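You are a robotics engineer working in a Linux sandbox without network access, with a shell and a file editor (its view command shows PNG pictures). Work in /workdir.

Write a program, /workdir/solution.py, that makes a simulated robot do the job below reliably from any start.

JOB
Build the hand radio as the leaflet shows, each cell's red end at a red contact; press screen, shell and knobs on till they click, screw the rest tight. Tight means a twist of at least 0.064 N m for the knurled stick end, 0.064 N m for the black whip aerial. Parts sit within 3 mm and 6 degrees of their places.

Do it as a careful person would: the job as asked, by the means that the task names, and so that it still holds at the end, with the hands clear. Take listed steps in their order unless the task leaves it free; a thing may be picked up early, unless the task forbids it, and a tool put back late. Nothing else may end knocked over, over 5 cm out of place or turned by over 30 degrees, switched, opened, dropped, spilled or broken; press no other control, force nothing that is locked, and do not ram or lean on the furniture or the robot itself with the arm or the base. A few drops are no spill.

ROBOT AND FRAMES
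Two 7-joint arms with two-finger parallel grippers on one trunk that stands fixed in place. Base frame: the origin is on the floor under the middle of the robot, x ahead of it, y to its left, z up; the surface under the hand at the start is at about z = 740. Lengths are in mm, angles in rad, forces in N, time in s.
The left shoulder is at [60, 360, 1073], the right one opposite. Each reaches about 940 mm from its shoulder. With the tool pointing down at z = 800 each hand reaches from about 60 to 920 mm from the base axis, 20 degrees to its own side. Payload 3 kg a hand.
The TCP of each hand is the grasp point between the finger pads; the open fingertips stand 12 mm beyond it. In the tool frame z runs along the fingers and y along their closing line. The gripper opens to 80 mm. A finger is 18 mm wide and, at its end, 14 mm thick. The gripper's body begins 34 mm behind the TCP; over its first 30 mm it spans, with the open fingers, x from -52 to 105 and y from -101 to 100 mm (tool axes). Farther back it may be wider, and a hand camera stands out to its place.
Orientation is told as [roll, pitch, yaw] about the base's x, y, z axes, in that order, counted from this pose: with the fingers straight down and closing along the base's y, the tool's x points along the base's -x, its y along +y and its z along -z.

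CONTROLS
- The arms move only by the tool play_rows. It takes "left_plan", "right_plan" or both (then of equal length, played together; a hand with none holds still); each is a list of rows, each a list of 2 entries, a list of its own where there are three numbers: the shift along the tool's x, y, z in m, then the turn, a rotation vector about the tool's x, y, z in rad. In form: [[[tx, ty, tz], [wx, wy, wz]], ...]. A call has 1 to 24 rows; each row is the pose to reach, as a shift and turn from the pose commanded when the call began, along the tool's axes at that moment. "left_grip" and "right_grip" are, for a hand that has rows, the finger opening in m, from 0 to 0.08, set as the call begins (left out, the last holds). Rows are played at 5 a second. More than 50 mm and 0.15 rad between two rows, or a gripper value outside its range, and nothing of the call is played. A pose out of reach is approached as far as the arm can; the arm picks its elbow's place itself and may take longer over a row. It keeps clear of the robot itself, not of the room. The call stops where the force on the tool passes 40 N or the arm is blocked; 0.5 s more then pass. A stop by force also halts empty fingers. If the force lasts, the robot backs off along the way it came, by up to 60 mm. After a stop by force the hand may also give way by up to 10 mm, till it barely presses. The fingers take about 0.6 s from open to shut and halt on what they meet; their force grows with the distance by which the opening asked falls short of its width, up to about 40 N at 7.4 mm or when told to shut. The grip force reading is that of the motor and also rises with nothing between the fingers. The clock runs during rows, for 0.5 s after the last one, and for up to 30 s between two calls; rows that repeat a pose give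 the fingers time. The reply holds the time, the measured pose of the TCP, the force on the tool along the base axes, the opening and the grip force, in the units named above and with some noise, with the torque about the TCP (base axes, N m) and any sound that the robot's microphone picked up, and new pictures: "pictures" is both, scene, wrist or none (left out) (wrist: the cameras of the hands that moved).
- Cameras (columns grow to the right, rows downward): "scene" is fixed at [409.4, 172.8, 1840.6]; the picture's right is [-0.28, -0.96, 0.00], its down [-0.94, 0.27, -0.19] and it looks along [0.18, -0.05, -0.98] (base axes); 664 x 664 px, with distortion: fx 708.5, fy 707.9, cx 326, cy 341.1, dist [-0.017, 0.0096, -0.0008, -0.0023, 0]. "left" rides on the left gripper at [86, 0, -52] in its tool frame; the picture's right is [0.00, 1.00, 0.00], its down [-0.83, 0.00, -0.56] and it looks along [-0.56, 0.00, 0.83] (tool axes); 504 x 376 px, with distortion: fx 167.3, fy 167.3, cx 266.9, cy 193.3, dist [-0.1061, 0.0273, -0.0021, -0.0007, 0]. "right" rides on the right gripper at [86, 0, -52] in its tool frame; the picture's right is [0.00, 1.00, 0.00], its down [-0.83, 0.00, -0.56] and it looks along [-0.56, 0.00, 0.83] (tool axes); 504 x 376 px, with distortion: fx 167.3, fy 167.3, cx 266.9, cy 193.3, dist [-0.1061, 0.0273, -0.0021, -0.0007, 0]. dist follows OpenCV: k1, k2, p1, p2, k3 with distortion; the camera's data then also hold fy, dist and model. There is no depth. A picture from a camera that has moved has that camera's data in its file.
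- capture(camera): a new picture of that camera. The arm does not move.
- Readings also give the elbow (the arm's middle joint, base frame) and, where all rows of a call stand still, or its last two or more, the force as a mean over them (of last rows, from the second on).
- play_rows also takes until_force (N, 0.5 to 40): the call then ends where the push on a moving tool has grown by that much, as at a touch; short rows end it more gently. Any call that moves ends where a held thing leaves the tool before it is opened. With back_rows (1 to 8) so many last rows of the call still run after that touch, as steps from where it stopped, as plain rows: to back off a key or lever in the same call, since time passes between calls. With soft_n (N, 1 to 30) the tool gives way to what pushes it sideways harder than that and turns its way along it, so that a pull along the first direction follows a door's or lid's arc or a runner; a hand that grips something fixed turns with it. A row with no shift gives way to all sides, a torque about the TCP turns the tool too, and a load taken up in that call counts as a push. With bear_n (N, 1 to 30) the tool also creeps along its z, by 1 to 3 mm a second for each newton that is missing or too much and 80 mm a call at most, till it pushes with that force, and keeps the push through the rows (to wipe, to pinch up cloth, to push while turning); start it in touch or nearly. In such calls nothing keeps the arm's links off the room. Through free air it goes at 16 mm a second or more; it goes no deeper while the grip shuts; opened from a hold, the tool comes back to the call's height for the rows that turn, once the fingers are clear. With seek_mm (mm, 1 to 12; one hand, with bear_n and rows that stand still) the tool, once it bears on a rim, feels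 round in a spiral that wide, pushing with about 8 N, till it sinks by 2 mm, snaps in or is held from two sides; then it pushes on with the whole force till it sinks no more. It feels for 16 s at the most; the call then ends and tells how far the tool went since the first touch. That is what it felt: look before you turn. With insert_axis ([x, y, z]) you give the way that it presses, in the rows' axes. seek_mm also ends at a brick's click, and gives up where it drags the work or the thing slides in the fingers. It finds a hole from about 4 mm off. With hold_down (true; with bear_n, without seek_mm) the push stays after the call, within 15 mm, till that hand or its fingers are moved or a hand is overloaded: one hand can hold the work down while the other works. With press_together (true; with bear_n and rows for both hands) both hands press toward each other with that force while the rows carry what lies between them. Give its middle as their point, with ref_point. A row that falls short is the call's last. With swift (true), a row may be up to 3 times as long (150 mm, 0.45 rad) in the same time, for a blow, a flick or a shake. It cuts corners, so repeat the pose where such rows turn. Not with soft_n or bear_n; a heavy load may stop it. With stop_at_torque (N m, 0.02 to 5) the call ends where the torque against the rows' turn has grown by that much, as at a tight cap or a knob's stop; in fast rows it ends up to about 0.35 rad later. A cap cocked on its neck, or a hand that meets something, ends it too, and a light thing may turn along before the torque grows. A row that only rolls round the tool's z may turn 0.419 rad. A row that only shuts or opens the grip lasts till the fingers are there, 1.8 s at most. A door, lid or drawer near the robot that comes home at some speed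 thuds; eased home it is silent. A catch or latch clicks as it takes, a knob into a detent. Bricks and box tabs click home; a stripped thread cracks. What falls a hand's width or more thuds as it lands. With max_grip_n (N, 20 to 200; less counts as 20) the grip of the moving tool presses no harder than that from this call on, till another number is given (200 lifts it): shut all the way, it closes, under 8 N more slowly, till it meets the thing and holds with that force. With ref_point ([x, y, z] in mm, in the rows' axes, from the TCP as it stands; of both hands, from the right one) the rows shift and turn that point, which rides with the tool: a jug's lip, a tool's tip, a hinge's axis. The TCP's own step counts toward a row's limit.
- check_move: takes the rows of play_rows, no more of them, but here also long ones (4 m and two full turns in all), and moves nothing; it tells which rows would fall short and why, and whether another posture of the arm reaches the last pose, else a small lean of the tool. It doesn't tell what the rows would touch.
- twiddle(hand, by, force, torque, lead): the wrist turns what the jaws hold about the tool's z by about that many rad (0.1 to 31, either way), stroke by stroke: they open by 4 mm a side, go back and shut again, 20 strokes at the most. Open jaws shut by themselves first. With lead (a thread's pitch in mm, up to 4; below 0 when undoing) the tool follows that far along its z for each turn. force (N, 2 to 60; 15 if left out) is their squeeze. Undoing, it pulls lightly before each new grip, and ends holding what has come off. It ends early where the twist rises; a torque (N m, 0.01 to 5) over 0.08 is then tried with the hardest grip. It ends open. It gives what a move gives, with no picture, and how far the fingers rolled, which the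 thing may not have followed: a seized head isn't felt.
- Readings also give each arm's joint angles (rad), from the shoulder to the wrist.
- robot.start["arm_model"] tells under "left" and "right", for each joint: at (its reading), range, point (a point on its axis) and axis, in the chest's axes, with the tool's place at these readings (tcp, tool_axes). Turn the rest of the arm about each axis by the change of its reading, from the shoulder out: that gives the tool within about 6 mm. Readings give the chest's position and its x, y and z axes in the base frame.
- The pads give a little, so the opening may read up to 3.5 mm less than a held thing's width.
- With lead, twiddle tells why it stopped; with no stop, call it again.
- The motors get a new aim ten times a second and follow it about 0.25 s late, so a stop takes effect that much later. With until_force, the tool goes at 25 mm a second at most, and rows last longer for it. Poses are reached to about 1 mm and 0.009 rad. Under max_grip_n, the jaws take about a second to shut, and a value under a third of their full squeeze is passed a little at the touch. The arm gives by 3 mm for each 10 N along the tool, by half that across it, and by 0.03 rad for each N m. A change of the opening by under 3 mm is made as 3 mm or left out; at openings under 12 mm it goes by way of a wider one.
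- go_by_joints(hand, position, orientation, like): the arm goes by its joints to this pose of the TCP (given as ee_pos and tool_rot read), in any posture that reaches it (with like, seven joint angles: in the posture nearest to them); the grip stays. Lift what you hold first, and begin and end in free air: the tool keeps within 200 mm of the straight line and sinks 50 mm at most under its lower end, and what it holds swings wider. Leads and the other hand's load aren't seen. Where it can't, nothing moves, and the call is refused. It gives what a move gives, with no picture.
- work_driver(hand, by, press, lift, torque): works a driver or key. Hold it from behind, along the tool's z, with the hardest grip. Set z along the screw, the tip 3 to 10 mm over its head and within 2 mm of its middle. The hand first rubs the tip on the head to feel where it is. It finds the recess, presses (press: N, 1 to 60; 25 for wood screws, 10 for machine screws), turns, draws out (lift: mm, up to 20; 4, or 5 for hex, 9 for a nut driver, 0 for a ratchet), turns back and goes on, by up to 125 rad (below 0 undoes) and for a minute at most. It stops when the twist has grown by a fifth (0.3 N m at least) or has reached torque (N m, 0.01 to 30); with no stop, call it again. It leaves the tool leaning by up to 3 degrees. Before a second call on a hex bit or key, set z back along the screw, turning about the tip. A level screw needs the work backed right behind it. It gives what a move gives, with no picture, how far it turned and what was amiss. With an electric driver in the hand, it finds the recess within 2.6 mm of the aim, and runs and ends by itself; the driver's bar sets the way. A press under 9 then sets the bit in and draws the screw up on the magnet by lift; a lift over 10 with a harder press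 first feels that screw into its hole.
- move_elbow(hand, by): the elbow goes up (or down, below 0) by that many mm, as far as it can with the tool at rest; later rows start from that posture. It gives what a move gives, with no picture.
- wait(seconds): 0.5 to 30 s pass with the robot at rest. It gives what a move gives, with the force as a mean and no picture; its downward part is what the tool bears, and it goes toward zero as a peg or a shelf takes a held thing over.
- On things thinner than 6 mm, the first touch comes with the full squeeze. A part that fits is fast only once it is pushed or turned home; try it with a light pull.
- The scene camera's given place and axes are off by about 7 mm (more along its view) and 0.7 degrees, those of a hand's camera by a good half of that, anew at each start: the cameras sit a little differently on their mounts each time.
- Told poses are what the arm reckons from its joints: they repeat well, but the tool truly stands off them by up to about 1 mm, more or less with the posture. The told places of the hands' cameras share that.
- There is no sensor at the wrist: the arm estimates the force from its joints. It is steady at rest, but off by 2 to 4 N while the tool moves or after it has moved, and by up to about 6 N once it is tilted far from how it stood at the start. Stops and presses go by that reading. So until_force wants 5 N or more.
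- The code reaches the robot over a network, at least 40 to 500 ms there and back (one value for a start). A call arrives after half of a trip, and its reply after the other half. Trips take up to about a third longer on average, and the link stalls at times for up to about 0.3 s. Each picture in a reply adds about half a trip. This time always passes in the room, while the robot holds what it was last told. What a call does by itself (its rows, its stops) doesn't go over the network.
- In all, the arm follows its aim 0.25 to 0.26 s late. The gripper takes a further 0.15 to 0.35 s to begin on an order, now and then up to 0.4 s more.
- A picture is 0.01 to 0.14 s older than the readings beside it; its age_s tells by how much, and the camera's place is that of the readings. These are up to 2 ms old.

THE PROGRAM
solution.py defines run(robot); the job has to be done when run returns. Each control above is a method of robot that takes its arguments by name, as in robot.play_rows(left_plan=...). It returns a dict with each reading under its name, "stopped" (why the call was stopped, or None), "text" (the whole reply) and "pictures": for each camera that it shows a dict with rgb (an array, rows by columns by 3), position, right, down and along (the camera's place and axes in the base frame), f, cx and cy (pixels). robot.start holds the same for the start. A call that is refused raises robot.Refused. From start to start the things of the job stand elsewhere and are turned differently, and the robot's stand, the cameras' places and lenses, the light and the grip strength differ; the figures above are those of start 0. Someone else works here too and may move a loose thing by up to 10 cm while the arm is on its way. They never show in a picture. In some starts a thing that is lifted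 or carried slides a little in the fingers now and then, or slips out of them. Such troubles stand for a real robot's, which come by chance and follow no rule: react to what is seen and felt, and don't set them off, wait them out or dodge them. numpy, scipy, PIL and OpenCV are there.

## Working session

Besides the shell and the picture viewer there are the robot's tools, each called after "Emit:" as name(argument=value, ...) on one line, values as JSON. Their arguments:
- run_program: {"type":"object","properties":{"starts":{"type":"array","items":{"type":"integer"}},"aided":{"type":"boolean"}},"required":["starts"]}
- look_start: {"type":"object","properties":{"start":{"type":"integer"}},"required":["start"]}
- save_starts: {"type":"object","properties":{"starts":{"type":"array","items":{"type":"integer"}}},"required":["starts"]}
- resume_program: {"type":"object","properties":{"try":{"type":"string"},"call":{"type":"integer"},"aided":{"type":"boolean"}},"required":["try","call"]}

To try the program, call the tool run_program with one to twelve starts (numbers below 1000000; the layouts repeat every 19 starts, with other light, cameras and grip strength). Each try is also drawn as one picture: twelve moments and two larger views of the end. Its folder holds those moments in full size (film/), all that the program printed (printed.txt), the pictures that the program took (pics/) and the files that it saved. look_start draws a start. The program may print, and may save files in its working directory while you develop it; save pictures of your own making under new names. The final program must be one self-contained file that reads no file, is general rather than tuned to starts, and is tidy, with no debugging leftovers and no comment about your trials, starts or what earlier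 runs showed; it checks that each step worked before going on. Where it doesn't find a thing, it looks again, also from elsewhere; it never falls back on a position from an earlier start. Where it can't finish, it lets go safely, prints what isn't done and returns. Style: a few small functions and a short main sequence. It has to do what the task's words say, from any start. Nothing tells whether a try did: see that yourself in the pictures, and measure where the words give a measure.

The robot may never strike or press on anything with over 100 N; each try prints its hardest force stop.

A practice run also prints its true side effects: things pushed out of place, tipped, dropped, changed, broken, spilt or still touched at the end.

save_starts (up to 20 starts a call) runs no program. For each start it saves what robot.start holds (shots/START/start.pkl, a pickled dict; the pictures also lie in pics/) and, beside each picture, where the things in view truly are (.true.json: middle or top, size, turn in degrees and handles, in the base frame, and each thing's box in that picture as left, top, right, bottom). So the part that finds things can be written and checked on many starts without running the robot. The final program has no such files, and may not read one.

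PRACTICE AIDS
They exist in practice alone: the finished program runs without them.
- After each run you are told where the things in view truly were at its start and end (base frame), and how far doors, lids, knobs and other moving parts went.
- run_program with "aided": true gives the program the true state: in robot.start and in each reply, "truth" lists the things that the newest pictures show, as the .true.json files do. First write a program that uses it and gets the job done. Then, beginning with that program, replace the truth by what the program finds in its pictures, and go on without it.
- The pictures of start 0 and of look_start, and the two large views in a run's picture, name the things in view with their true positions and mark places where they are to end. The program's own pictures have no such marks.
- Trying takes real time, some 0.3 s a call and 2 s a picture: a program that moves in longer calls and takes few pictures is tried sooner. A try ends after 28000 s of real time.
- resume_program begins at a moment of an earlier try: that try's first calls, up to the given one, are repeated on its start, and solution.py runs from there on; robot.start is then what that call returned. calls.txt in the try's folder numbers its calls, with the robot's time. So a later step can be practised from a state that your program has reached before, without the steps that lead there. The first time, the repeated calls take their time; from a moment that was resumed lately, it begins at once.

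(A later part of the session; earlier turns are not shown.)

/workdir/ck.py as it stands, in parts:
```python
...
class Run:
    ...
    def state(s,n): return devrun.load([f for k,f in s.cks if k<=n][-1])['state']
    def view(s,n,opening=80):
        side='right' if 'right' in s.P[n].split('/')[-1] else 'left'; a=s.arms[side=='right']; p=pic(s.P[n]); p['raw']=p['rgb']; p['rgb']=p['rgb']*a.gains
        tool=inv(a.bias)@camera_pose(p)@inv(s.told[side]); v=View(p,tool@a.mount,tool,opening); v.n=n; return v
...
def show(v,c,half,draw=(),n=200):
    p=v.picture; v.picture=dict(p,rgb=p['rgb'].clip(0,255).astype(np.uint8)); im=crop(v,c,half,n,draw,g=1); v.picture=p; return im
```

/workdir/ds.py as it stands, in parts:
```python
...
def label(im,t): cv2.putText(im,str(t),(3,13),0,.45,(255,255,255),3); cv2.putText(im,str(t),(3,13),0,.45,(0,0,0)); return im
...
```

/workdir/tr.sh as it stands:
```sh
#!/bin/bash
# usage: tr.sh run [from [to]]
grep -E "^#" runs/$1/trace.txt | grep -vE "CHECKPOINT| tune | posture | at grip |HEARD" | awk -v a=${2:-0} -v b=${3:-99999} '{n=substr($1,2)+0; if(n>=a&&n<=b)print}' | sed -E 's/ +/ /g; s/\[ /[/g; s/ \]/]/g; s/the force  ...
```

Emit:
run_program(starts=[165,166,167,168,169,170,160,171,172,176,186,187], aided=true)

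```text
start 165: the program ran to its end; ended at 1694 s after 635 calls; force stops 0; side effects: none; picture: runs/020_start165/film.png
truly, at the start (base frame, mm): round cell middle [556.0, 393.0, 757.0], turned 169.0 degrees; red stick gimbal middle [796.0, 430.0, 773.0], turned -117.0 degrees; trim pot middle [581.0, 239.0, 770.0], turned 93.0 degrees; round cell middle [639.0, 355.0, 758.0], turned -90.0 degrees; blue stick gimbal middle [662.0, 453.0, 770.0], turned 170.0 degrees; trim pot middle [540.0, 357.0, 761.0], turned -5.0 degrees; small speaker middle [822.0, 143.0, 758.0], turned 91.0 degrees; main circuit board middle [681.0, 215.0, 761.0], turned -90.0 degrees; sender module middle [735.0, 411.0, 769.0], turned -176.0 degrees; radio screen middle [860.0, 319.0, 752.0], turned 88.0 degrees; upper radio shell middle [705.0, -195.0, 769.0], turned -90.0 degrees; orange trim knob middle [550.0, -204.0, 752.0], turned 15.0 degrees; orange trim knob middle [537.0, -3.0, 747.0], turned 148.0 degrees; knurled stick end middle [560.0, -133.0, 755.0], turned -135.0 degrees; knurled stick end middle [488.0, -135.0, 746.0], turned 163.0 degrees; black whip aerial middle [805.0, -110.0, 790.0], turned -90.0 degrees
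truly, at the end (base frame, mm): red stick gimbal middle [700.0, 100.0, 778.0], turned -89.0 degrees; blue stick gimbal middle [701.0, 0.0, 778.0], turned -180.0 degrees; sender module middle [745.0, 50.0, 774.0], turned -88.0 degrees; radio screen middle [692.0, 49.0, 772.0], turned -90.0 degrees; upper radio shell middle [700.0, 50.0, 781.0], turned -90.0 degrees; orange trim knob middle [743.0, -7.0, 793.0], turned -14.0 degrees; orange trim knob middle [742.0, 108.0, 793.0], turned 145.0 degrees; knurled stick end middle [700.0, 100.0, 802.0], turned -172.0 degrees; knurled stick end middle [701.0, 0.0, 802.0], turned -134.0 degrees; black whip aerial middle [745.0, 50.0, 828.0], turned -77.0 degrees
Trying again: the stick end has slid in the fingers.
Trying again: the stick end has slid in the fingers.
The radio is built.

start 166: the program ran to its end; ended at 1809 s after 606 calls; force stops 0; side effects: none; picture: runs/020_start166/film.png
truly, at the start (base frame, mm): round cell middle [582.0, 489.0, 749.0], turned -38.0 degrees; red stick gimbal middle [624.0, 402.0, 770.0], turned -69.0 degrees; trim pot middle [461.0, -1.0, 761.0], turned 90.0 degrees; round cell middle [589.0, 305.0, 758.0], turned -90.0 degrees; blue stick gimbal middle [665.0, 240.0, 773.0], turned -90.0 degrees; trim pot middle [460.0, 73.0, 761.0], turned 132.0 degrees; small speaker middle [768.0, 90.0, 758.0], turned 112.0 degrees; main circuit board middle [631.0, 165.0, 761.0], turned -90.0 degrees; sender module middle [771.0, 424.0, 748.0], turned -149.0 degrees; radio screen middle [838.0, 286.0, 752.0], turned -32.0 degrees; upper radio shell middle [655.0, -245.0, 769.0], turned -90.0 degrees; orange trim knob middle [539.0, -368.0, 756.0], turned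 113.0 degrees; orange trim knob middle [594.0, -370.0, 756.0], turned -125.0 degrees; knurled stick end middle [545.0, -127.0, 755.0], turned 177.0 degrees; knurled stick end middle [493.0, -267.0, 746.0], turned -17.0 degrees; black whip aerial middle [755.0, -160.0, 790.0], turned -90.0 degrees
truly, at the end (base frame, mm): red stick gimbal middle [650.0, 50.0, 778.0], turned -90.0 degrees; blue stick gimbal middle [650.0, -50.0, 778.0], turned -90.0 degrees; radio screen middle [641.0, 0.0, 772.0], turned -90.0 degrees; upper radio shell middle [650.0, 0.0, 781.0], turned -90.0 degrees; orange trim knob middle [692.0, -58.0, 793.0], turned 110.0 degrees; orange trim knob middle [692.0, 58.0, 793.0], turned -120.0 degrees; knurled stick end middle [650.0, 50.0, 802.0], turned 127.0 degrees; knurled stick end middle [650.0, -50.0, 802.0], turned 105.0 degrees; black whip aerial middle [695.0, 0.0, 828.0], turned -100.0 degrees
The radio is built.

start 167: the program ran to its end; ended at 2254 s after 777 calls; force stops 0; side effects: none; picture: runs/020_start167/film.png
truly, at the start (base frame, mm): round cell middle [534.0, 410.0, 754.0], turned -17.0 degrees; red stick gimbal middle [794.0, 462.0, 773.0], turned -81.0 degrees; trim pot middle [536.0, 105.0, 761.0], turned 128.0 degrees; round cell middle [640.0, 475.0, 758.0], turned 68.0 degrees; blue stick gimbal middle [715.0, 340.0, 773.0], turned -90.0 degrees; trim pot middle [506.0, 250.0, 761.0], turned 153.0 degrees; small speaker middle [814.0, 283.0, 758.0], turned 87.0 degrees; main circuit board middle [681.0, 265.0, 761.0], turned -90.0 degrees; sender module middle [736.0, 468.0, 769.0], turned -137.0 degrees; radio screen middle [904.0, 393.0, 752.0], turned 54.0 degrees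; upper radio shell middle [705.0, -145.0, 769.0], turned -90.0 degrees; orange trim knob middle [545.0, -239.0, 747.0], turned -94.0 degrees; orange trim knob middle [591.0, -308.0, 750.0], turned -3.0 degrees; knurled stick end middle [581.0, 43.0, 755.0], turned 28.0 degrees; knurled stick end middle [582.0, -74.0, 755.0], turned 127.0 degrees; black whip aerial middle [805.0, -60.0, 790.0], turned -90.0 degrees
truly, at the end (base frame, mm): red stick gimbal middle [700.0, 150.0, 778.0], turned -90.0 degrees; blue stick gimbal middle [701.0, 50.0, 778.0], turned -89.0 degrees; sender module middle [745.0, 100.0, 774.0], turned -89.0 degrees; radio screen middle [692.0, 100.0, 772.0], turned -90.0 degrees; upper radio shell middle [701.0, 100.0, 781.0], turned -90.0 degrees; orange trim knob middle [742.0, 157.0, 793.0], turned -93.0 degrees; orange trim knob middle [743.0, 41.0, 793.0], turned 46.0 degrees; knurled stick end middle [700.0, 150.0, 802.0], turned 120.0 degrees; knurled stick end middle [701.0, 50.0, 802.0], turned 71.0 degrees; black whip aerial middle [745.0, 100.0, 828.0], turned -92.0 degrees
Trying again: the screen has slid in the fingers.
Trying again: the red gimbal is not under the hand.
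Trying again: the upper shell slipped out of the fingers.
The radio is built.

start 168: the program ran to its end; ended at 1789 s after 638 calls; force stops 0; side effects: none; picture: runs/020_start168/film.png
truly, at the start (base frame, mm): round cell middle [545.0, 387.0, 749.0], turned 84.0 degrees; red stick gimbal middle [877.0, 328.0, 764.0], turned 30.0 degrees; trim pot middle [524.0, 294.0, 749.0], turned 75.0 degrees; round cell middle [620.0, 364.0, 758.0], turned 178.0 degrees; blue stick gimbal middle [706.0, 427.0, 764.0], turned -117.0 degrees; trim pot middle [537.0, 186.0, 761.0], turned -137.0 degrees; small speaker middle [833.0, 13.0, 758.0], turned -113.0 degrees; main circuit board middle [681.0, 165.0, 761.0], turned -90.0 degrees; sender module middle [779.0, 365.0, 769.0], turned 134.0 degrees; radio screen middle [790.0, 240.0, 761.0], turned -90.0 degrees; upper radio shell middle [705.0, -245.0, 769.0], turned -90.0 degrees; orange trim knob middle [575.0, -73.0, 756.0], turned 176.0 degrees; orange trim knob middle [537.0, -287.0, 747.0], turned 55.0 degrees; knurled stick end middle [521.0, -181.0, 746.0], turned -122.0 degrees; knurled stick end middle [543.0, -236.0, 746.0], turned 118.0 degrees; black whip aerial middle [805.0, -160.0, 790.0], turned -90.0 degrees
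truly, at the end (base frame, mm): red stick gimbal middle [701.0, 50.0, 778.0], turned -179.0 degrees; blue stick gimbal middle [700.0, -50.0, 778.0], turned -89.0 degrees; sender module middle [745.0, 0.0, 774.0], turned 91.0 degrees; radio screen middle [692.0, -1.0, 772.0], turned -90.0 degrees; upper radio shell middle [700.0, 0.0, 781.0], turned -90.0 degrees; orange trim knob middle [743.0, 57.0, 793.0], turned 176.0 degrees; orange trim knob middle [742.0, -58.0, 793.0], turned 59.0 degrees; knurled stick end middle [701.0, 50.0, 802.0], turned 165.0 degrees; knurled stick end middle [700.0, -50.0, 802.0], turned -12.0 degrees; black whip aerial middle [745.0, 0.0, 828.0], turned -88.0 degrees
The radio is built.

start 169: the program ran to its end; ended at 1753 s after 668 calls; force stops 0; side effects: none; picture: runs/020_start169/film.png
truly, at the start (base frame, mm): round cell middle [547.0, 165.0, 755.0], turned -5.0 degrees; red stick gimbal middle [856.0, 228.0, 770.0], turned 106.0 degrees; trim pot middle [564.0, -55.0, 770.0], turned -27.0 degrees; round cell middle [639.0, 205.0, 758.0], turned -90.0 degrees; blue stick gimbal middle [715.0, 140.0, 773.0], turned -90.0 degrees; trim pot middle [510.0, 278.0, 761.0], turned 102.0 degrees; small speaker middle [802.0, -170.0, 758.0], turned 138.0 degrees; main circuit board middle [681.0, 65.0, 761.0], turned -90.0 degrees; sender module middle [656.0, 271.0, 769.0], turned 6.0 degrees; radio screen middle [748.0, 285.0, 761.0], turned -36.0 degrees; upper radio shell middle [705.0, -345.0, 769.0], turned -90.0 degrees; orange trim knob middle [509.0, -109.0, 747.0], turned -119.0 degrees; orange trim knob middle [540.0, -277.0, 747.0], turned -108.0 degrees; knurled stick end middle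 [595.0, -247.0, 755.0], turned 167.0 degrees; knurled stick end middle [547.0, -373.0, 746.0], turned -84.0 degrees; black whip aerial middle [805.0, -260.0, 790.0], turned -90.0 degrees
truly, at the end (base frame, mm): red stick gimbal middle [700.0, -50.0, 778.0], turned 91.0 degrees; blue stick gimbal middle [700.0, -150.0, 778.0], turned -90.0 degrees; radio screen middle [692.0, -100.0, 772.0], turned -90.0 degrees; upper radio shell middle [700.0, -100.0, 781.0], turned -90.0 degrees; orange trim knob middle [742.0, -42.0, 793.0], turned -116.0 degrees; orange trim knob middle [742.0, -158.0, 793.0], turned -100.0 degrees; knurled stick end middle [700.0, -50.0, 802.0], turned 139.0 degrees; knurled stick end middle [700.0, -150.0, 802.0], turned 87.0 degrees; black whip aerial middle [745.0, -100.0, 828.0], turned -89.0 degrees
Trying again: the sender has slid in the fingers.
Trying again: the red gimbal slipped out of the fingers.
The radio is built.

start 170: the program ran to its end; ended at 1608 s after 566 calls; force stops 0; side effects: none; picture: runs/020_start170/film.png
truly, at the start (base frame, mm): round cell middle [537.0, 335.0, 754.0], turned -148.0 degrees; red stick gimbal middle [719.0, 433.0, 773.0], turned 124.0 degrees; trim pot middle [523.0, 147.0, 761.0], turned 160.0 degrees; round cell middle [588.0, 528.0, 749.0], turned -155.0 degrees; blue stick gimbal middle [715.0, 290.0, 773.0], turned -90.0 degrees; trim pot middle [599.0, 163.0, 770.0], turned 82.0 degrees; small speaker middle [800.0, 195.0, 758.0], turned 48.0 degrees; main circuit board middle [681.0, 215.0, 761.0], turned -90.0 degrees; sender module middle [863.0, 351.0, 760.0], turned -1.0 degrees; radio screen middle [864.0, 414.0, 752.0], turned -4.0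 degrees; upper radio shell middle [705.0, -195.0, 769.0], turned -90.0 degrees; orange trim knob middle [589.0, -132.0, 756.0], turned -12.0 degrees; orange trim knob middle [614.0, -87.0, 756.0], turned 31.0 degrees; knurled stick end middle [530.0, -70.0, 746.0], turned -31.0 degrees; knurled stick end middle [496.0, -118.0, 746.0], turned -27.0 degrees; black whip aerial middle [805.0, -110.0, 790.0], turned -90.0 degrees
truly, at the end (base frame, mm): red stick gimbal middle [700.0, 100.0, 778.0], turned 90.0 degrees; blue stick gimbal middle [701.0, 0.0, 778.0], turned -89.0 degrees; radio screen middle [691.0, 49.0, 772.0], turned -89.0 degrees; upper radio shell middle [700.0, 50.0, 781.0], turned -90.0 degrees; orange trim knob middle [743.0, -8.0, 793.0], turned -19.0 degrees; orange trim knob middle [742.0, 108.0, 793.0], turned 42.0 degrees; knurled stick end middle [700.0, 100.0, 802.0], turned 52.0 degrees; knurled stick end middle [701.0, 0.0, 802.0], turned 73.0 degrees; black whip aerial middle [745.0, 50.0, 828.0], turned -75.0 degrees
The radio is built.

start 160: the program ran to its end; ended at 1638 s after 594 calls; force stops 0; side effects: none; picture: runs/020_start160/film.png
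truly, at the start (base frame, mm): round cell middle [439.0, 114.0, 749.0], turned -37.0 degrees; red stick gimbal middle [628.0, 465.0, 764.0], turned -3.0 degrees; trim pot middle [496.0, 160.0, 761.0], turned -88.0 degrees; round cell middle [589.0, 305.0, 758.0], turned -90.0 degrees; blue stick gimbal middle [665.0, 240.0, 773.0], turned -90.0 degrees; trim pot middle [535.0, 73.0, 770.0], turned 118.0 degrees; small speaker middle [735.0, 24.0, 758.0], turned 162.0 degrees; main circuit board middle [631.0, 165.0, 761.0], turned -90.0 degrees; sender module middle [850.0, 347.0, 760.0], turned -15.0 degrees; radio screen middle [710.0, 376.0, 761.0], turned 163.0 degrees; upper radio shell middle [655.0, -245.0, 769.0], turned -90.0 degrees; orange trim knob middle [529.0, -21.0, 756.0], turned -156.0 degrees; orange trim knob middle [570.0, -371.0, 756.0], turned -146.0 degrees; knurled stick end middle [477.0, -107.0, 746.0], turned 70.0 degrees; knurled stick end middle [407.0, -200.0, 746.0], turned -66.0 degrees; black whip aerial middle [755.0, -160.0, 790.0], turned -90.0 degrees
truly, at the end (base frame, mm): red stick gimbal middle [650.0, 50.0, 778.0], turned 1.0 degrees; blue stick gimbal middle [650.0, -50.0, 778.0], turned -89.0 degrees; sender module middle [695.0, 0.0, 774.0], turned -89.0 degrees; radio screen middle [642.0, 0.0, 772.0], turned 89.0 degrees; upper radio shell middle [650.0, 0.0, 781.0], turned -90.0 degrees; orange trim knob middle [693.0, 58.0, 793.0], turned -168.0 degrees; orange trim knob middle [692.0, -58.0, 793.0], turned -175.0 degrees; knurled stick end middle [650.0, 50.0, 802.0], turned 131.0 degrees; knurled stick end middle [650.0, -50.0, 802.0], turned -123.0 degrees; black whip aerial middle [695.0, 0.0, 828.0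], turned -85.0 degrees
Trying again: the knob has slid in the fingers.
The radio is built.

start 171: the program ran to its end; ended at 2164 s after 787 calls; force stops 0; side effects: none; picture: runs/020_start171/film.png
truly, at the start (base frame, mm): round cell middle [535.0, 378.0, 749.0], turned 106.0 degrees; red stick gimbal middle [719.0, 432.0, 773.0], turned 113.0 degrees; trim pot middle [539.0, 156.0, 761.0], turned -134.0 degrees; round cell middle [639.0, 355.0, 758.0], turned -90.0 degrees; blue stick gimbal middle [899.0, 414.0, 764.0], turned -51.0 degrees; trim pot middle [614.0, 430.0, 770.0], turned 25.0 degrees; small speaker middle [778.0, 181.0, 758.0], turned -10.0 degrees; main circuit board middle [681.0, 215.0, 761.0], turned -90.0 degrees; sender module middle [867.0, 321.0, 749.0], turned -44.0 degrees; radio screen middle [790.0, 290.0, 761.0], turned -90.0 degrees; upper radio shell middle [705.0, -195.0, 769.0], turned -90.0 degrees; orange trim knob middle [602.0, 90.0, 756.0], turned -24.0 degrees; orange trim knob middle [446.0, -63.0, 747.0], turned 19.0 degrees; knurled stick end middle [534.0, 29.0, 746.0], turned -105.0 degrees; knurled stick end middle [544.0, -132.0, 746.0], turned 162.0 degrees; black whip aerial middle [805.0, -110.0, 790.0], turned -90.0 degrees
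truly, at the end (base frame, mm): red stick gimbal middle [700.0, 100.0, 778.0], turned 91.0 degrees; blue stick gimbal middle [700.0, 0.0, 778.0], turned 1.0 degrees; radio screen middle [691.0, 51.0, 772.0], turned -90.0 degrees; upper radio shell middle [700.0, 50.0, 781.0], turned -90.0 degrees; orange trim knob middle [742.0, 108.0, 793.0], turned -24.0 degrees; orange trim knob middle [742.0, -7.0, 793.0], turned 14.0 degrees; knurled stick end middle [700.0, 100.0, 802.0], turned 6.0 degrees; knurled stick end middle [700.0, 0.0, 802.0], turned 151.0 degrees; black whip aerial middle [745.0, 51.0, 828.0], turned -101.0 degrees
Trying again: the sender is not under the hand.
Trying again: the sender is not where it was.
The radio is built.

start 172: the program ran to its end; ended at 1826 s after 631 calls; force stops 0; side effects: none; picture: runs/020_start172/film.png
truly, at the start (base frame, mm): round cell middle [525.0, 70.0, 749.0], turned -6.0 degrees; red stick gimbal middle [859.0, 224.0, 769.0], turned -156.0 degrees; trim pot middle [519.0, -146.0, 761.0], turned 79.0 degrees; round cell middle [639.0, 205.0, 758.0], turned -90.0 degrees; blue stick gimbal middle [675.0, 277.0, 773.0], turned 167.0 degrees; trim pot middle [509.0, 190.0, 761.0], turned 91.0 degrees; small speaker middle [639.0, 19.0, 758.0], turned -180.0 degrees; main circuit board middle [681.0, 65.0, 761.0], turned -90.0 degrees; sender module middle [854.0, 161.0, 766.0], turned -18.0 degrees; radio screen middle [726.0, 347.0, 752.0], turned 2.0 degrees; upper radio shell middle [705.0, -345.0, 769.0], turned -90.0 degrees; orange trim knob middle [541.0, -144.0, 750.0], turned -92.0 degrees; orange trim knob middle [495.0, -297.0, 747.0], turned -135.0 degrees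; knurled stick end middle [538.0, -251.0, 746.0], turned -113.0 degrees; knurled stick end middle [537.0, -352.0, 746.0], turned -153.0 degrees; black whip aerial middle [805.0, -260.0, 790.0], turned -90.0 degrees
truly, at the end (base frame, mm): red stick gimbal middle [701.0, -50.0, 778.0], turned -179.0 degrees; blue stick gimbal middle [701.0, -150.0, 778.0], turned -179.0 degrees; sender module middle [746.0, -100.0, 774.0], turned -89.0 degrees; radio screen middle [692.0, -101.0, 772.0], turned 90.0 degrees; upper radio shell middle [701.0, -100.0, 781.0], turned -90.0 degrees; orange trim knob middle [743.0, -42.0, 793.0], turned -110.0 degrees; orange trim knob middle [743.0, -158.0, 793.0], turned -120.0 degrees; knurled stick end middle [701.0, -50.0, 802.0], turned -174.0 degrees; knurled stick end middle [701.0, -150.0, 802.0], turned 39.0 degrees; black whip aerial middle [746.0, -100.0, 828.0], turned -94.0 degrees
The radio is built.

start 176: the program ran to its end; ended at 1840 s after 628 calls; force stops 0; side effects: none; picture: runs/020_start176/film.png
truly, at the start (base frame, mm): round cell middle [357.0, 77.0, 749.0], turned -3.0 degrees; red stick gimbal middle [807.0, 326.0, 770.0], turned 50.0 degrees; trim pot middle [466.0, -53.0, 761.0], turned 129.0 degrees; round cell middle [589.0, 255.0, 758.0], turned -90.0 degrees; blue stick gimbal middle [849.0, 217.0, 764.0], turned 110.0 degrees; trim pot middle [477.0, 65.0, 749.0], turned -118.0 degrees; small speaker middle [737.0, 134.0, 758.0], turned -44.0 degrees; main circuit board middle [631.0, 115.0, 761.0], turned -90.0 degrees; sender module middle [780.0, 209.0, 769.0], turned 146.0 degrees; radio screen middle [590.0, 374.0, 757.0], turned -75.0 degrees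; upper radio shell middle [655.0, -295.0, 769.0], turned -90.0 degrees; orange trim knob middle [519.0, -70.0, 756.0], turned 134.0 degrees; orange trim knob middle [409.0, -275.0, 747.0], turned -33.0 degrees; knurled stick end middle [462.0, -240.0, 746.0], turned -58.0 degrees; knurled stick end middle [492.0, -404.0, 746.0], turned 74.0 degrees; black whip aerial middle [755.0, -210.0, 790.0], turned -90.0 degrees
truly, at the end (base frame, mm): red stick gimbal middle [651.0, 0.0, 778.0], turned -179.0 degrees; blue stick gimbal middle [650.0, -100.0, 778.0], turned 0.0 degrees; main circuit board middle [651.0, -50.0, 763.0], turned -91.0 degrees; sender module middle [696.0, -50.0, 774.0], turned 91.0 degrees; radio screen middle [641.0, -50.0, 772.0], turned -90.0 degrees; upper radio shell middle [651.0, -50.0, 781.0], turned -90.0 degrees; orange trim knob middle [693.0, 8.0, 793.0], turned 130.0 degrees; orange trim knob middle [692.0, -108.0, 793.0], turned -30.0 degrees; knurled stick end middle [651.0, 0.0, 802.0], turned -107.0 degrees; knurled stick end middle [650.0, -100.0, 802.0], turned -92.0 degrees; black whip aerial middle [696.0, -50.0, 828.0], turned -88.0 degrees
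The radio is built.

start 186: the program ran to its end; ended at 2620 s after 1072 calls; force stops 0; side effects: none; picture: runs/020_start186/film.png
truly, at the start (base frame, mm): round cell middle [534.0, 410.0, 754.0], turned -17.0 degrees; red stick gimbal middle [794.0, 462.0, 773.0], turned -81.0 degrees; trim pot middle [536.0, 105.0, 761.0], turned 128.0 degrees; round cell middle [640.0, 475.0, 758.0], turned 68.0 degrees; blue stick gimbal middle [715.0, 340.0, 773.0], turned -90.0 degrees; trim pot middle [506.0, 250.0, 761.0], turned 153.0 degrees; small speaker middle [814.0, 283.0, 758.0], turned 87.0 degrees; main circuit board middle [681.0, 265.0, 761.0], turned -90.0 degrees; sender module middle [736.0, 468.0, 769.0], turned -137.0 degrees; radio screen middle [904.0, 393.0, 752.0], turned 54.0 degrees; upper radio shell middle [705.0, -145.0, 769.0], turned -90.0 degrees; orange trim knob middle [545.0, -239.0, 747.0], turned -94.0 degrees; orange trim knob middle [591.0, -308.0, 750.0], turned -3.0 degrees; knurled stick end middle [581.0, 43.0, 755.0], turned 28.0 degrees; knurled stick end middle [582.0, -74.0, 755.0], turned 127.0 degrees; black whip aerial middle [805.0, -60.0, 790.0], turned -90.0 degrees
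truly, at the end (base frame, mm): red stick gimbal middle [700.0, 150.0, 778.0], turned -89.0 degrees; blue stick gimbal middle [701.0, 51.0, 778.0], turned -89.0 degrees; radio screen middle [692.0, 100.0, 772.0], turned -90.0 degrees; upper radio shell middle [701.0, 100.0, 781.0], turned -90.0 degrees; orange trim knob middle [742.0, 159.0, 793.0], turned -94.0 degrees; orange trim knob middle [743.0, 42.0, 793.0], turned 59.0 degrees; knurled stick end middle [701.0, 51.0, 802.0], turned -44.0 degrees; knurled stick end middle [700.0, 150.0, 802.0], turned 37.0 degrees; black whip aerial middle [746.0, 101.0, 828.0], turned -94.0 degrees
Trying again: the stick end slipped out of the fingers.
Trying again: the stick end was not found.
Trying again: the stick end was not found.
The radio is built.

start 187: the program ran to its end; ended at 1889 s after 605 calls; force stops 0; side effects: none; picture: runs/020_start187/film.png
truly, at the start (base frame, mm): round cell middle [545.0, 387.0, 749.0], turned 84.0 degrees; red stick gimbal middle [877.0, 328.0, 764.0], turned 30.0 degrees; trim pot middle [524.0, 294.0, 749.0], turned 75.0 degrees; round cell middle [620.0, 364.0, 758.0], turned 178.0 degrees; blue stick gimbal middle [706.0, 427.0, 764.0], turned -117.0 degrees; trim pot middle [537.0, 186.0, 761.0], turned -137.0 degrees; small speaker middle [833.0, 13.0, 758.0], turned -113.0 degrees; main circuit board middle [681.0, 165.0, 761.0], turned -90.0 degrees; sender module middle [779.0, 365.0, 769.0], turned 134.0 degrees; radio screen middle [790.0, 240.0, 761.0], turned -90.0 degrees; upper radio shell middle [705.0, -245.0, 769.0], turned -90.0 degrees; orange trim knob middle [575.0, -73.0, 756.0], turned 176.0 degrees; orange trim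 knob middle [537.0, -287.0, 747.0], turned 55.0 degrees; knurled stick end middle [521.0, -181.0, 746.0], turned -122.0 degrees; knurled stick end middle [543.0, -236.0, 746.0], turned 118.0 degrees; black whip aerial middle [805.0, -160.0, 790.0], turned -90.0 degrees
truly, at the end (base frame, mm): red stick gimbal middle [700.0, 50.0, 778.0], turned -179.0 degrees; blue stick gimbal middle [700.0, -49.0, 778.0], turned -90.0 degrees; radio screen middle [691.0, 0.0, 772.0], turned -90.0 degrees; upper radio shell middle [700.0, 0.0, 781.0], turned -90.0 degrees; orange trim knob middle [742.0, 58.0, 793.0], turned 168.0 degrees; orange trim knob middle [742.0, -57.0, 793.0], turned 64.0 degrees; knurled stick end middle [700.0, 50.0, 802.0], turned 177.0 degrees; knurled stick end middle [700.0, -49.0, 802.0], turned 45.0 degrees; black whip aerial middle [745.0, 0.0, 828.0], turned -95.0 degrees
The radio is built.
```

```bash
cd /workdir; N=$(grep -m1 TROUBLE runs/020_start186/trace.txt | cut -d' ' -f1 | tr -d '#'); grep -E "^  ($((N-1))|$N) " runs/020_start186/trace.txt | cut -c1-300; ./tr.sh 020_start186 $((N-12)) $((N+420)) | sed -E 's/array//g' | cut -c1-140 | head -90
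```

```text
  500 t1112 play_ r 2x[  0.   0. -45.]  -> [580.8  43.  808.6] F[-1.4  2.3 -0.5] w10.6  []
  501 t1117 play_ r 19x[-12.48 104.81   9.4 ]  -> [483.4   3.6 799.9] F[-1.1  0.2 -2.4] w0.0 stopped in row 19 (right hand): the held thing left the tool; the commanded pose is now the measured one ['stopped in row 19 (right hand): the held thing left the tool; the commanded pose is now the measured
#491 locate stick end 0.403 [580.46 43.16 755.64] 0.913 1.57
#493 bore stick end 1.57 [0.04] [0.99]
#493 plan stick end right 0.375 [8.77 -2.04 8.55] 0 0 1.57
#497 pick stick end right stroke 22 drift [-0.37 -0.39 -0.01] 0.562
#499 gripped 10.6 of 11.5 -0.715 0.618
#501 TROUBLE the stick end slipped out of the fingers 
#507 change [574.6 25.68 758.07] 0.818
#507 change [458.05 -7.9 749.99] 0.759
#513 lost [('stick end', 0.07, ([563.29, 22.93, 755.74]), ([1. , 0.02, 0.]))]
#519 lost [('stick end', 0.17, ([461.72, 5.73, 746.74]), ([-0.98, 0.22, -0.]))]
#525 lost [('stick end', 0.12, ([471.62, 6.34, 748.14]), ([-0.95, 0.17, 0.28]))]
#562 identify stick end [701.16 272.64 758.99] [('stick end', 0.11)]
#566 identify stick end [661.16 264.63 758.99] [('stick end', 0.09)]
#570 identify stick end [701.16 252.64 758.99] [('stick end', 0.12)]
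#574 identify stick end [657.16 280.63 758.99] [('stick end', 0.1)]
#611 identify stick end [701.16 264.64 758.99] [('stick end', 0.12)]
#615 identify stick end [661.16 268.63 758.99] [('stick end', 0.1)]
#619 identify stick end [661.16 248.63 758.99] [('stick end', 0.14)]
#623 identify stick end [705.16 280.64 758.99] [('stick end', 0.11)]
#659 identify stick end [661.16 260.63 758.99] [('stick end', 0.12)]
#663 identify stick end [701.16 272.64 758.99] [('stick end', 0.1)]
#667 identify stick end [701.16 252.64 758.99] [('stick end', 0.11)]
#671 identify stick end [661.16 280.63 758.99] [('stick end', 0.11)]
#671 TROUBLE the stick end was not found 
#713 identify stick end [701.16 272.64 758.99] [('stick end', 0.11)]
#717 identify stick end [661.16 268.63 758.99] [('stick end', 0.09)]
#721 identify stick end [701.16 252.64 758.99] [('stick end', 0.13)]
#725 identify stick end [665.16 252.64 758.99] [('stick end', 0.11)]
#762 identify stick end [701.16 268.64 758.99] [('stick end', 0.13)]
#766 identify stick end [661.16 260.63 758.99] [('stick end', 0.11)]
#770 identify stick end [701.16 248.64 758.99] [('stick end', 0.12)]
#774 identify stick end [661.16 280.63 758.99] [('stick end', 0.14)]
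#811 identify stick end [701.16 272.64 758.99] [('stick end', 0.11)]
#815 identify stick end [661.16 260.63 758.99] [('stick end', 0.1)]
#819 identify stick end [701.16 252.64 758.99] [('stick end', 0.13)]
#823 identify stick end [661.16 280.63 758.99] [('stick end', 0.13)]
#823 TROUBLE the stick end was not found 
#865 identify stick end [701.16 268.64 758.99] [('stick end', 0.11)]
#869 identify stick end [661.16 268.63 758.99] [('stick end', 0.11)]
#873 identify stick end [657.16 252.63 758.99] [('stick end', 0.1)]
#877 identify stick end [705.16 252.64 758.99] [('stick end', 0.1)]
#914 identify stick end [701.16 268.64 758.99] [('stick end', 0.11)]
#918 identify stick end [661.16 264.63 758.99] [('stick end', 0.13)]
```

```bash
cd /workdir; ./tr.sh 020_start186 919 1000 | sed -E 's/array//g' | cut -c1-140 | head -14; cat > t48.py <<'E'
from ck import *
R=Run('020_start186'); b=R.state(501)[0][0].bench
S=sorted(glob.glob('runs/020_start186/pics/*scene.png'),key=lambda f:int(f.split('/')[-1].split('_')[0])); print([s.split('/')[-1] for s in S][-9:])
V=[R.view(n,20) for n in R.P if 513<n<=525]
c=np.array([462,0,746.])
ims=[label(show(v,c,45,n=300),v.n) for v in V]
s=[f for f in S if int(f.split('/')[-1].split('_')[0])>=500][0]
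im=cv2.imread(s)
cv2.imwrite('v/a.png',np.hstack([np.vstack([np.hstack(ims[:3]),np.hstack(ims[3:6])]),cv2.resize(im,(600,600))]))
E
OMP_NUM_THREADS=1 python t48.py
```

```text
#922 identify stick end [701.16 248.64 758.99] [('stick end', 0.13)]
#926 identify stick end [465.18 4.62 749.99] [('stick end', 0.38)]
#932 locate stick end 0.374 [582.31 -73.99 755.79] 1.05 1.57
#934 bore stick end 1.57 [1.12] [-0.03]
#934 plan stick end left 3.63 [10.01 -0. 15.81] 0.873 0.528 0.17
#938 pick stick end left stroke 6 drift [-0.73 -0.22 -0.01] 0.751
#940 gripped 11.1 of 11.6 0.202 0.603
#943 hold 0 sag 0.0465 share 0.669 of 0.603
#945 set [0.15 -0.5 -0.05] [-1.1 1.5 3.7] w 11.1 None
#952 locate stick end 0.365 [496.42 -80.95 749.43] 0.215 0
#952 bore stick end 0 [-0.03 -0.03]
#952 plan stick end left 0.221 [-0. 0. 14.55] 0 0 0
#954 pick stick end left stroke 22 drift [0.11 0.05 -0.] 0.536
#956 gripped 10.9 of 11.6 4.71 0.443
['434_scene.png', '464_scene.png', '492_scene.png', '535_scene.png', '557_scene.png', '731_scene.png', '886_scene.png', '1035_scene.png', '1087_scene.png']
```

View /workdir/v/a.png

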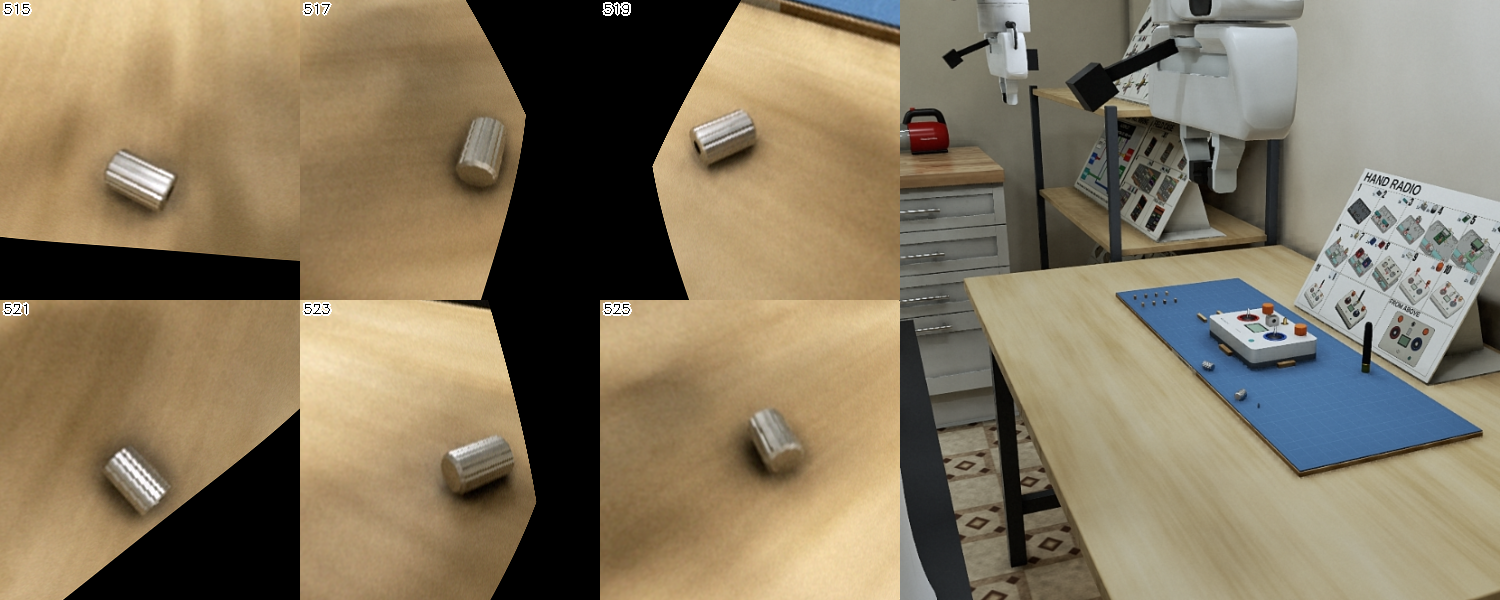

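```bash
cd /workdir; for s in 171 167 169; do echo "== $s"; ./tr.sh 020_start$s | grep -B1 -A12 -E "TROUBLE.*(slipped|under|where)" | grep -vE "seated|^--|bore|gripped|pick |aim" | sed -E 's/array//g' | cut -c1-130; done; for s in 165 160; do ./tr.sh 020_start$s | grep -B2 -A1 -E "TROUBLE" | grep -v "^--"| cut -c1-100; done; grep -h " dab " runs/020_*/trace.txt | cut -c1-120; grep -c " seek \[" runs/020_*/trace.txt | cut -d: -f2 | tr '\n' ' '
```

```text
== 171
#245 TROUBLE the sender is not under the hand 
#251 stirred blue gimbal 0.773
#255 locate blue gimbal 0.348 [483.06 -9.31 763.03] 0.929 0
#255 stirred screen 0.524
#259 locate screen 0.53 [423.78 39.09 751.63] 0.642 0
#267 locate sender 0.0684 [440.57 160.71 757.09] 80.7 1.57
#267 TROUBLE the sender is not where it was 
#273 change [330.85 607.64 748.31] 0.0711
#275 route 240 -11 12
#275 DETOUR left [342.7 570.1 823.6] [437.67 567.18 826.15]
#281 lost [('sender', 0.03, ([314.36, 608.22, 757.3]), ([-0.02, 0.85, -0.53]))]
#287 lost [('sender', 0.04, ([411.11, 159.1 , 761.74]), ([0.23, 0.23, -0.95]))]
#324 identify sender [500.66 199.47 748.31] [('sender', 0.57)]
#332 locate sender 0.498 [510.62 196.43 747.08] 0.9 1.57
#332 plan sender right 4.81 [8.28 0. 20.07] 0.436 0.874 0.26
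== 167
#390 TROUBLE the red gimbal is not under the hand 
#397 stirred red gimbal 0.945
#401 locate red gimbal 0.0551 [494.34 10.83 762.03] 49.3 1.57
#401 change [480.97 -16.51 749.19] 0.999
#401 change [522.55 42.57 749.26] 0.998
#401 change [517.42 106.44 749.19] 0.991
#401 change [465.43 53.04 749.19] 0.886
#401 change [546.98 -8.05 750.93] 0.358
#401 change [483.94 -67.36 749.19] 0.21
#401 change [429.47 -32.31 749.19] 0.135
#408 lost [('red gimbal', 0.04, ([486.01, -4.43, 763.62]), ([-0.46, 0.53, -0.72]))]
#414 lost [('red gimbal', 0.41, ([517.23, 53.82, 763.68]), ([0., -0., 1.]))]
#485 TROUBLE the upper shell slipped out of the fingers 
#490 change [717.91 -159.96 758.19] 0.547
#490 change [732.99 -241.98 758.19] 0.537
#490 change [660.63 -241.74 758.19] 0.535
#490 change [712.42 -75.22 758.19] 0.498
#490 change [763.77 -114.17 758.19] 0.229
#490 change [771.82 -194.25 758.19] 0.211
#490 change [654.14 -165.51 758.19] 0.143
#496 lost [('upper shell', 0.71, ([707.04, -141.48, 768.77]), ([-0., 0., 1.]))]
== 169
#347 TROUBLE the red gimbal slipped out of the fingers 
#354 change [891.27 287.19 748.86] 0.0524
#360 lost [('red gimbal', 0.03, ([881.32, 274.37, 776.52]), ([-0.32, 0.6 , 0.73]))]
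#366 lost [('red gimbal', 0.4, ([857.29, 227.67, 769.18]), ([-0.22, 0.08, 0.97]))]
#378 locate red gimbal 0.345 [857.93 227.9 768.42] 1.72 0.228
#484 gripped 10.8 of 11.6 0.109 0.699
#487 hold 0 sag 1.72 share 0.775 of 0.699
#487 TROUBLE the stick end has slid in the fingers 
#493 set [-0.08 -0.18 0.06] [-0.5 1.1 1.] w 10.8 force
#560 gripped 11.1 of 11.5 -0.483 0.592
#563 hold -0.3 sag 3.14 share 0.593 of 0.592
#563 TROUBLE the stick end has slid in the fingers 
#569 set [0.43 -0.22 2.65] [-1.1 0. 0.8] w 10.8 force
#423 gripped 19 of 19.9 -0.769 0.569
#426 hold -0.5 sag 4 share 0.548 of 0.569
#426 TROUBLE the knob has slid in the fingers 
#432 set [-0.18 -0.08 3.42] [-0.8 0.3 0.2] w 18.5 force
#267 dab [ 0.72 -0.88 -0.28] [-11.5   7.2  29.6] w 27 None ['heard: snap']
5 2 1 5 3 4 1 1 0 6 4 2 
```

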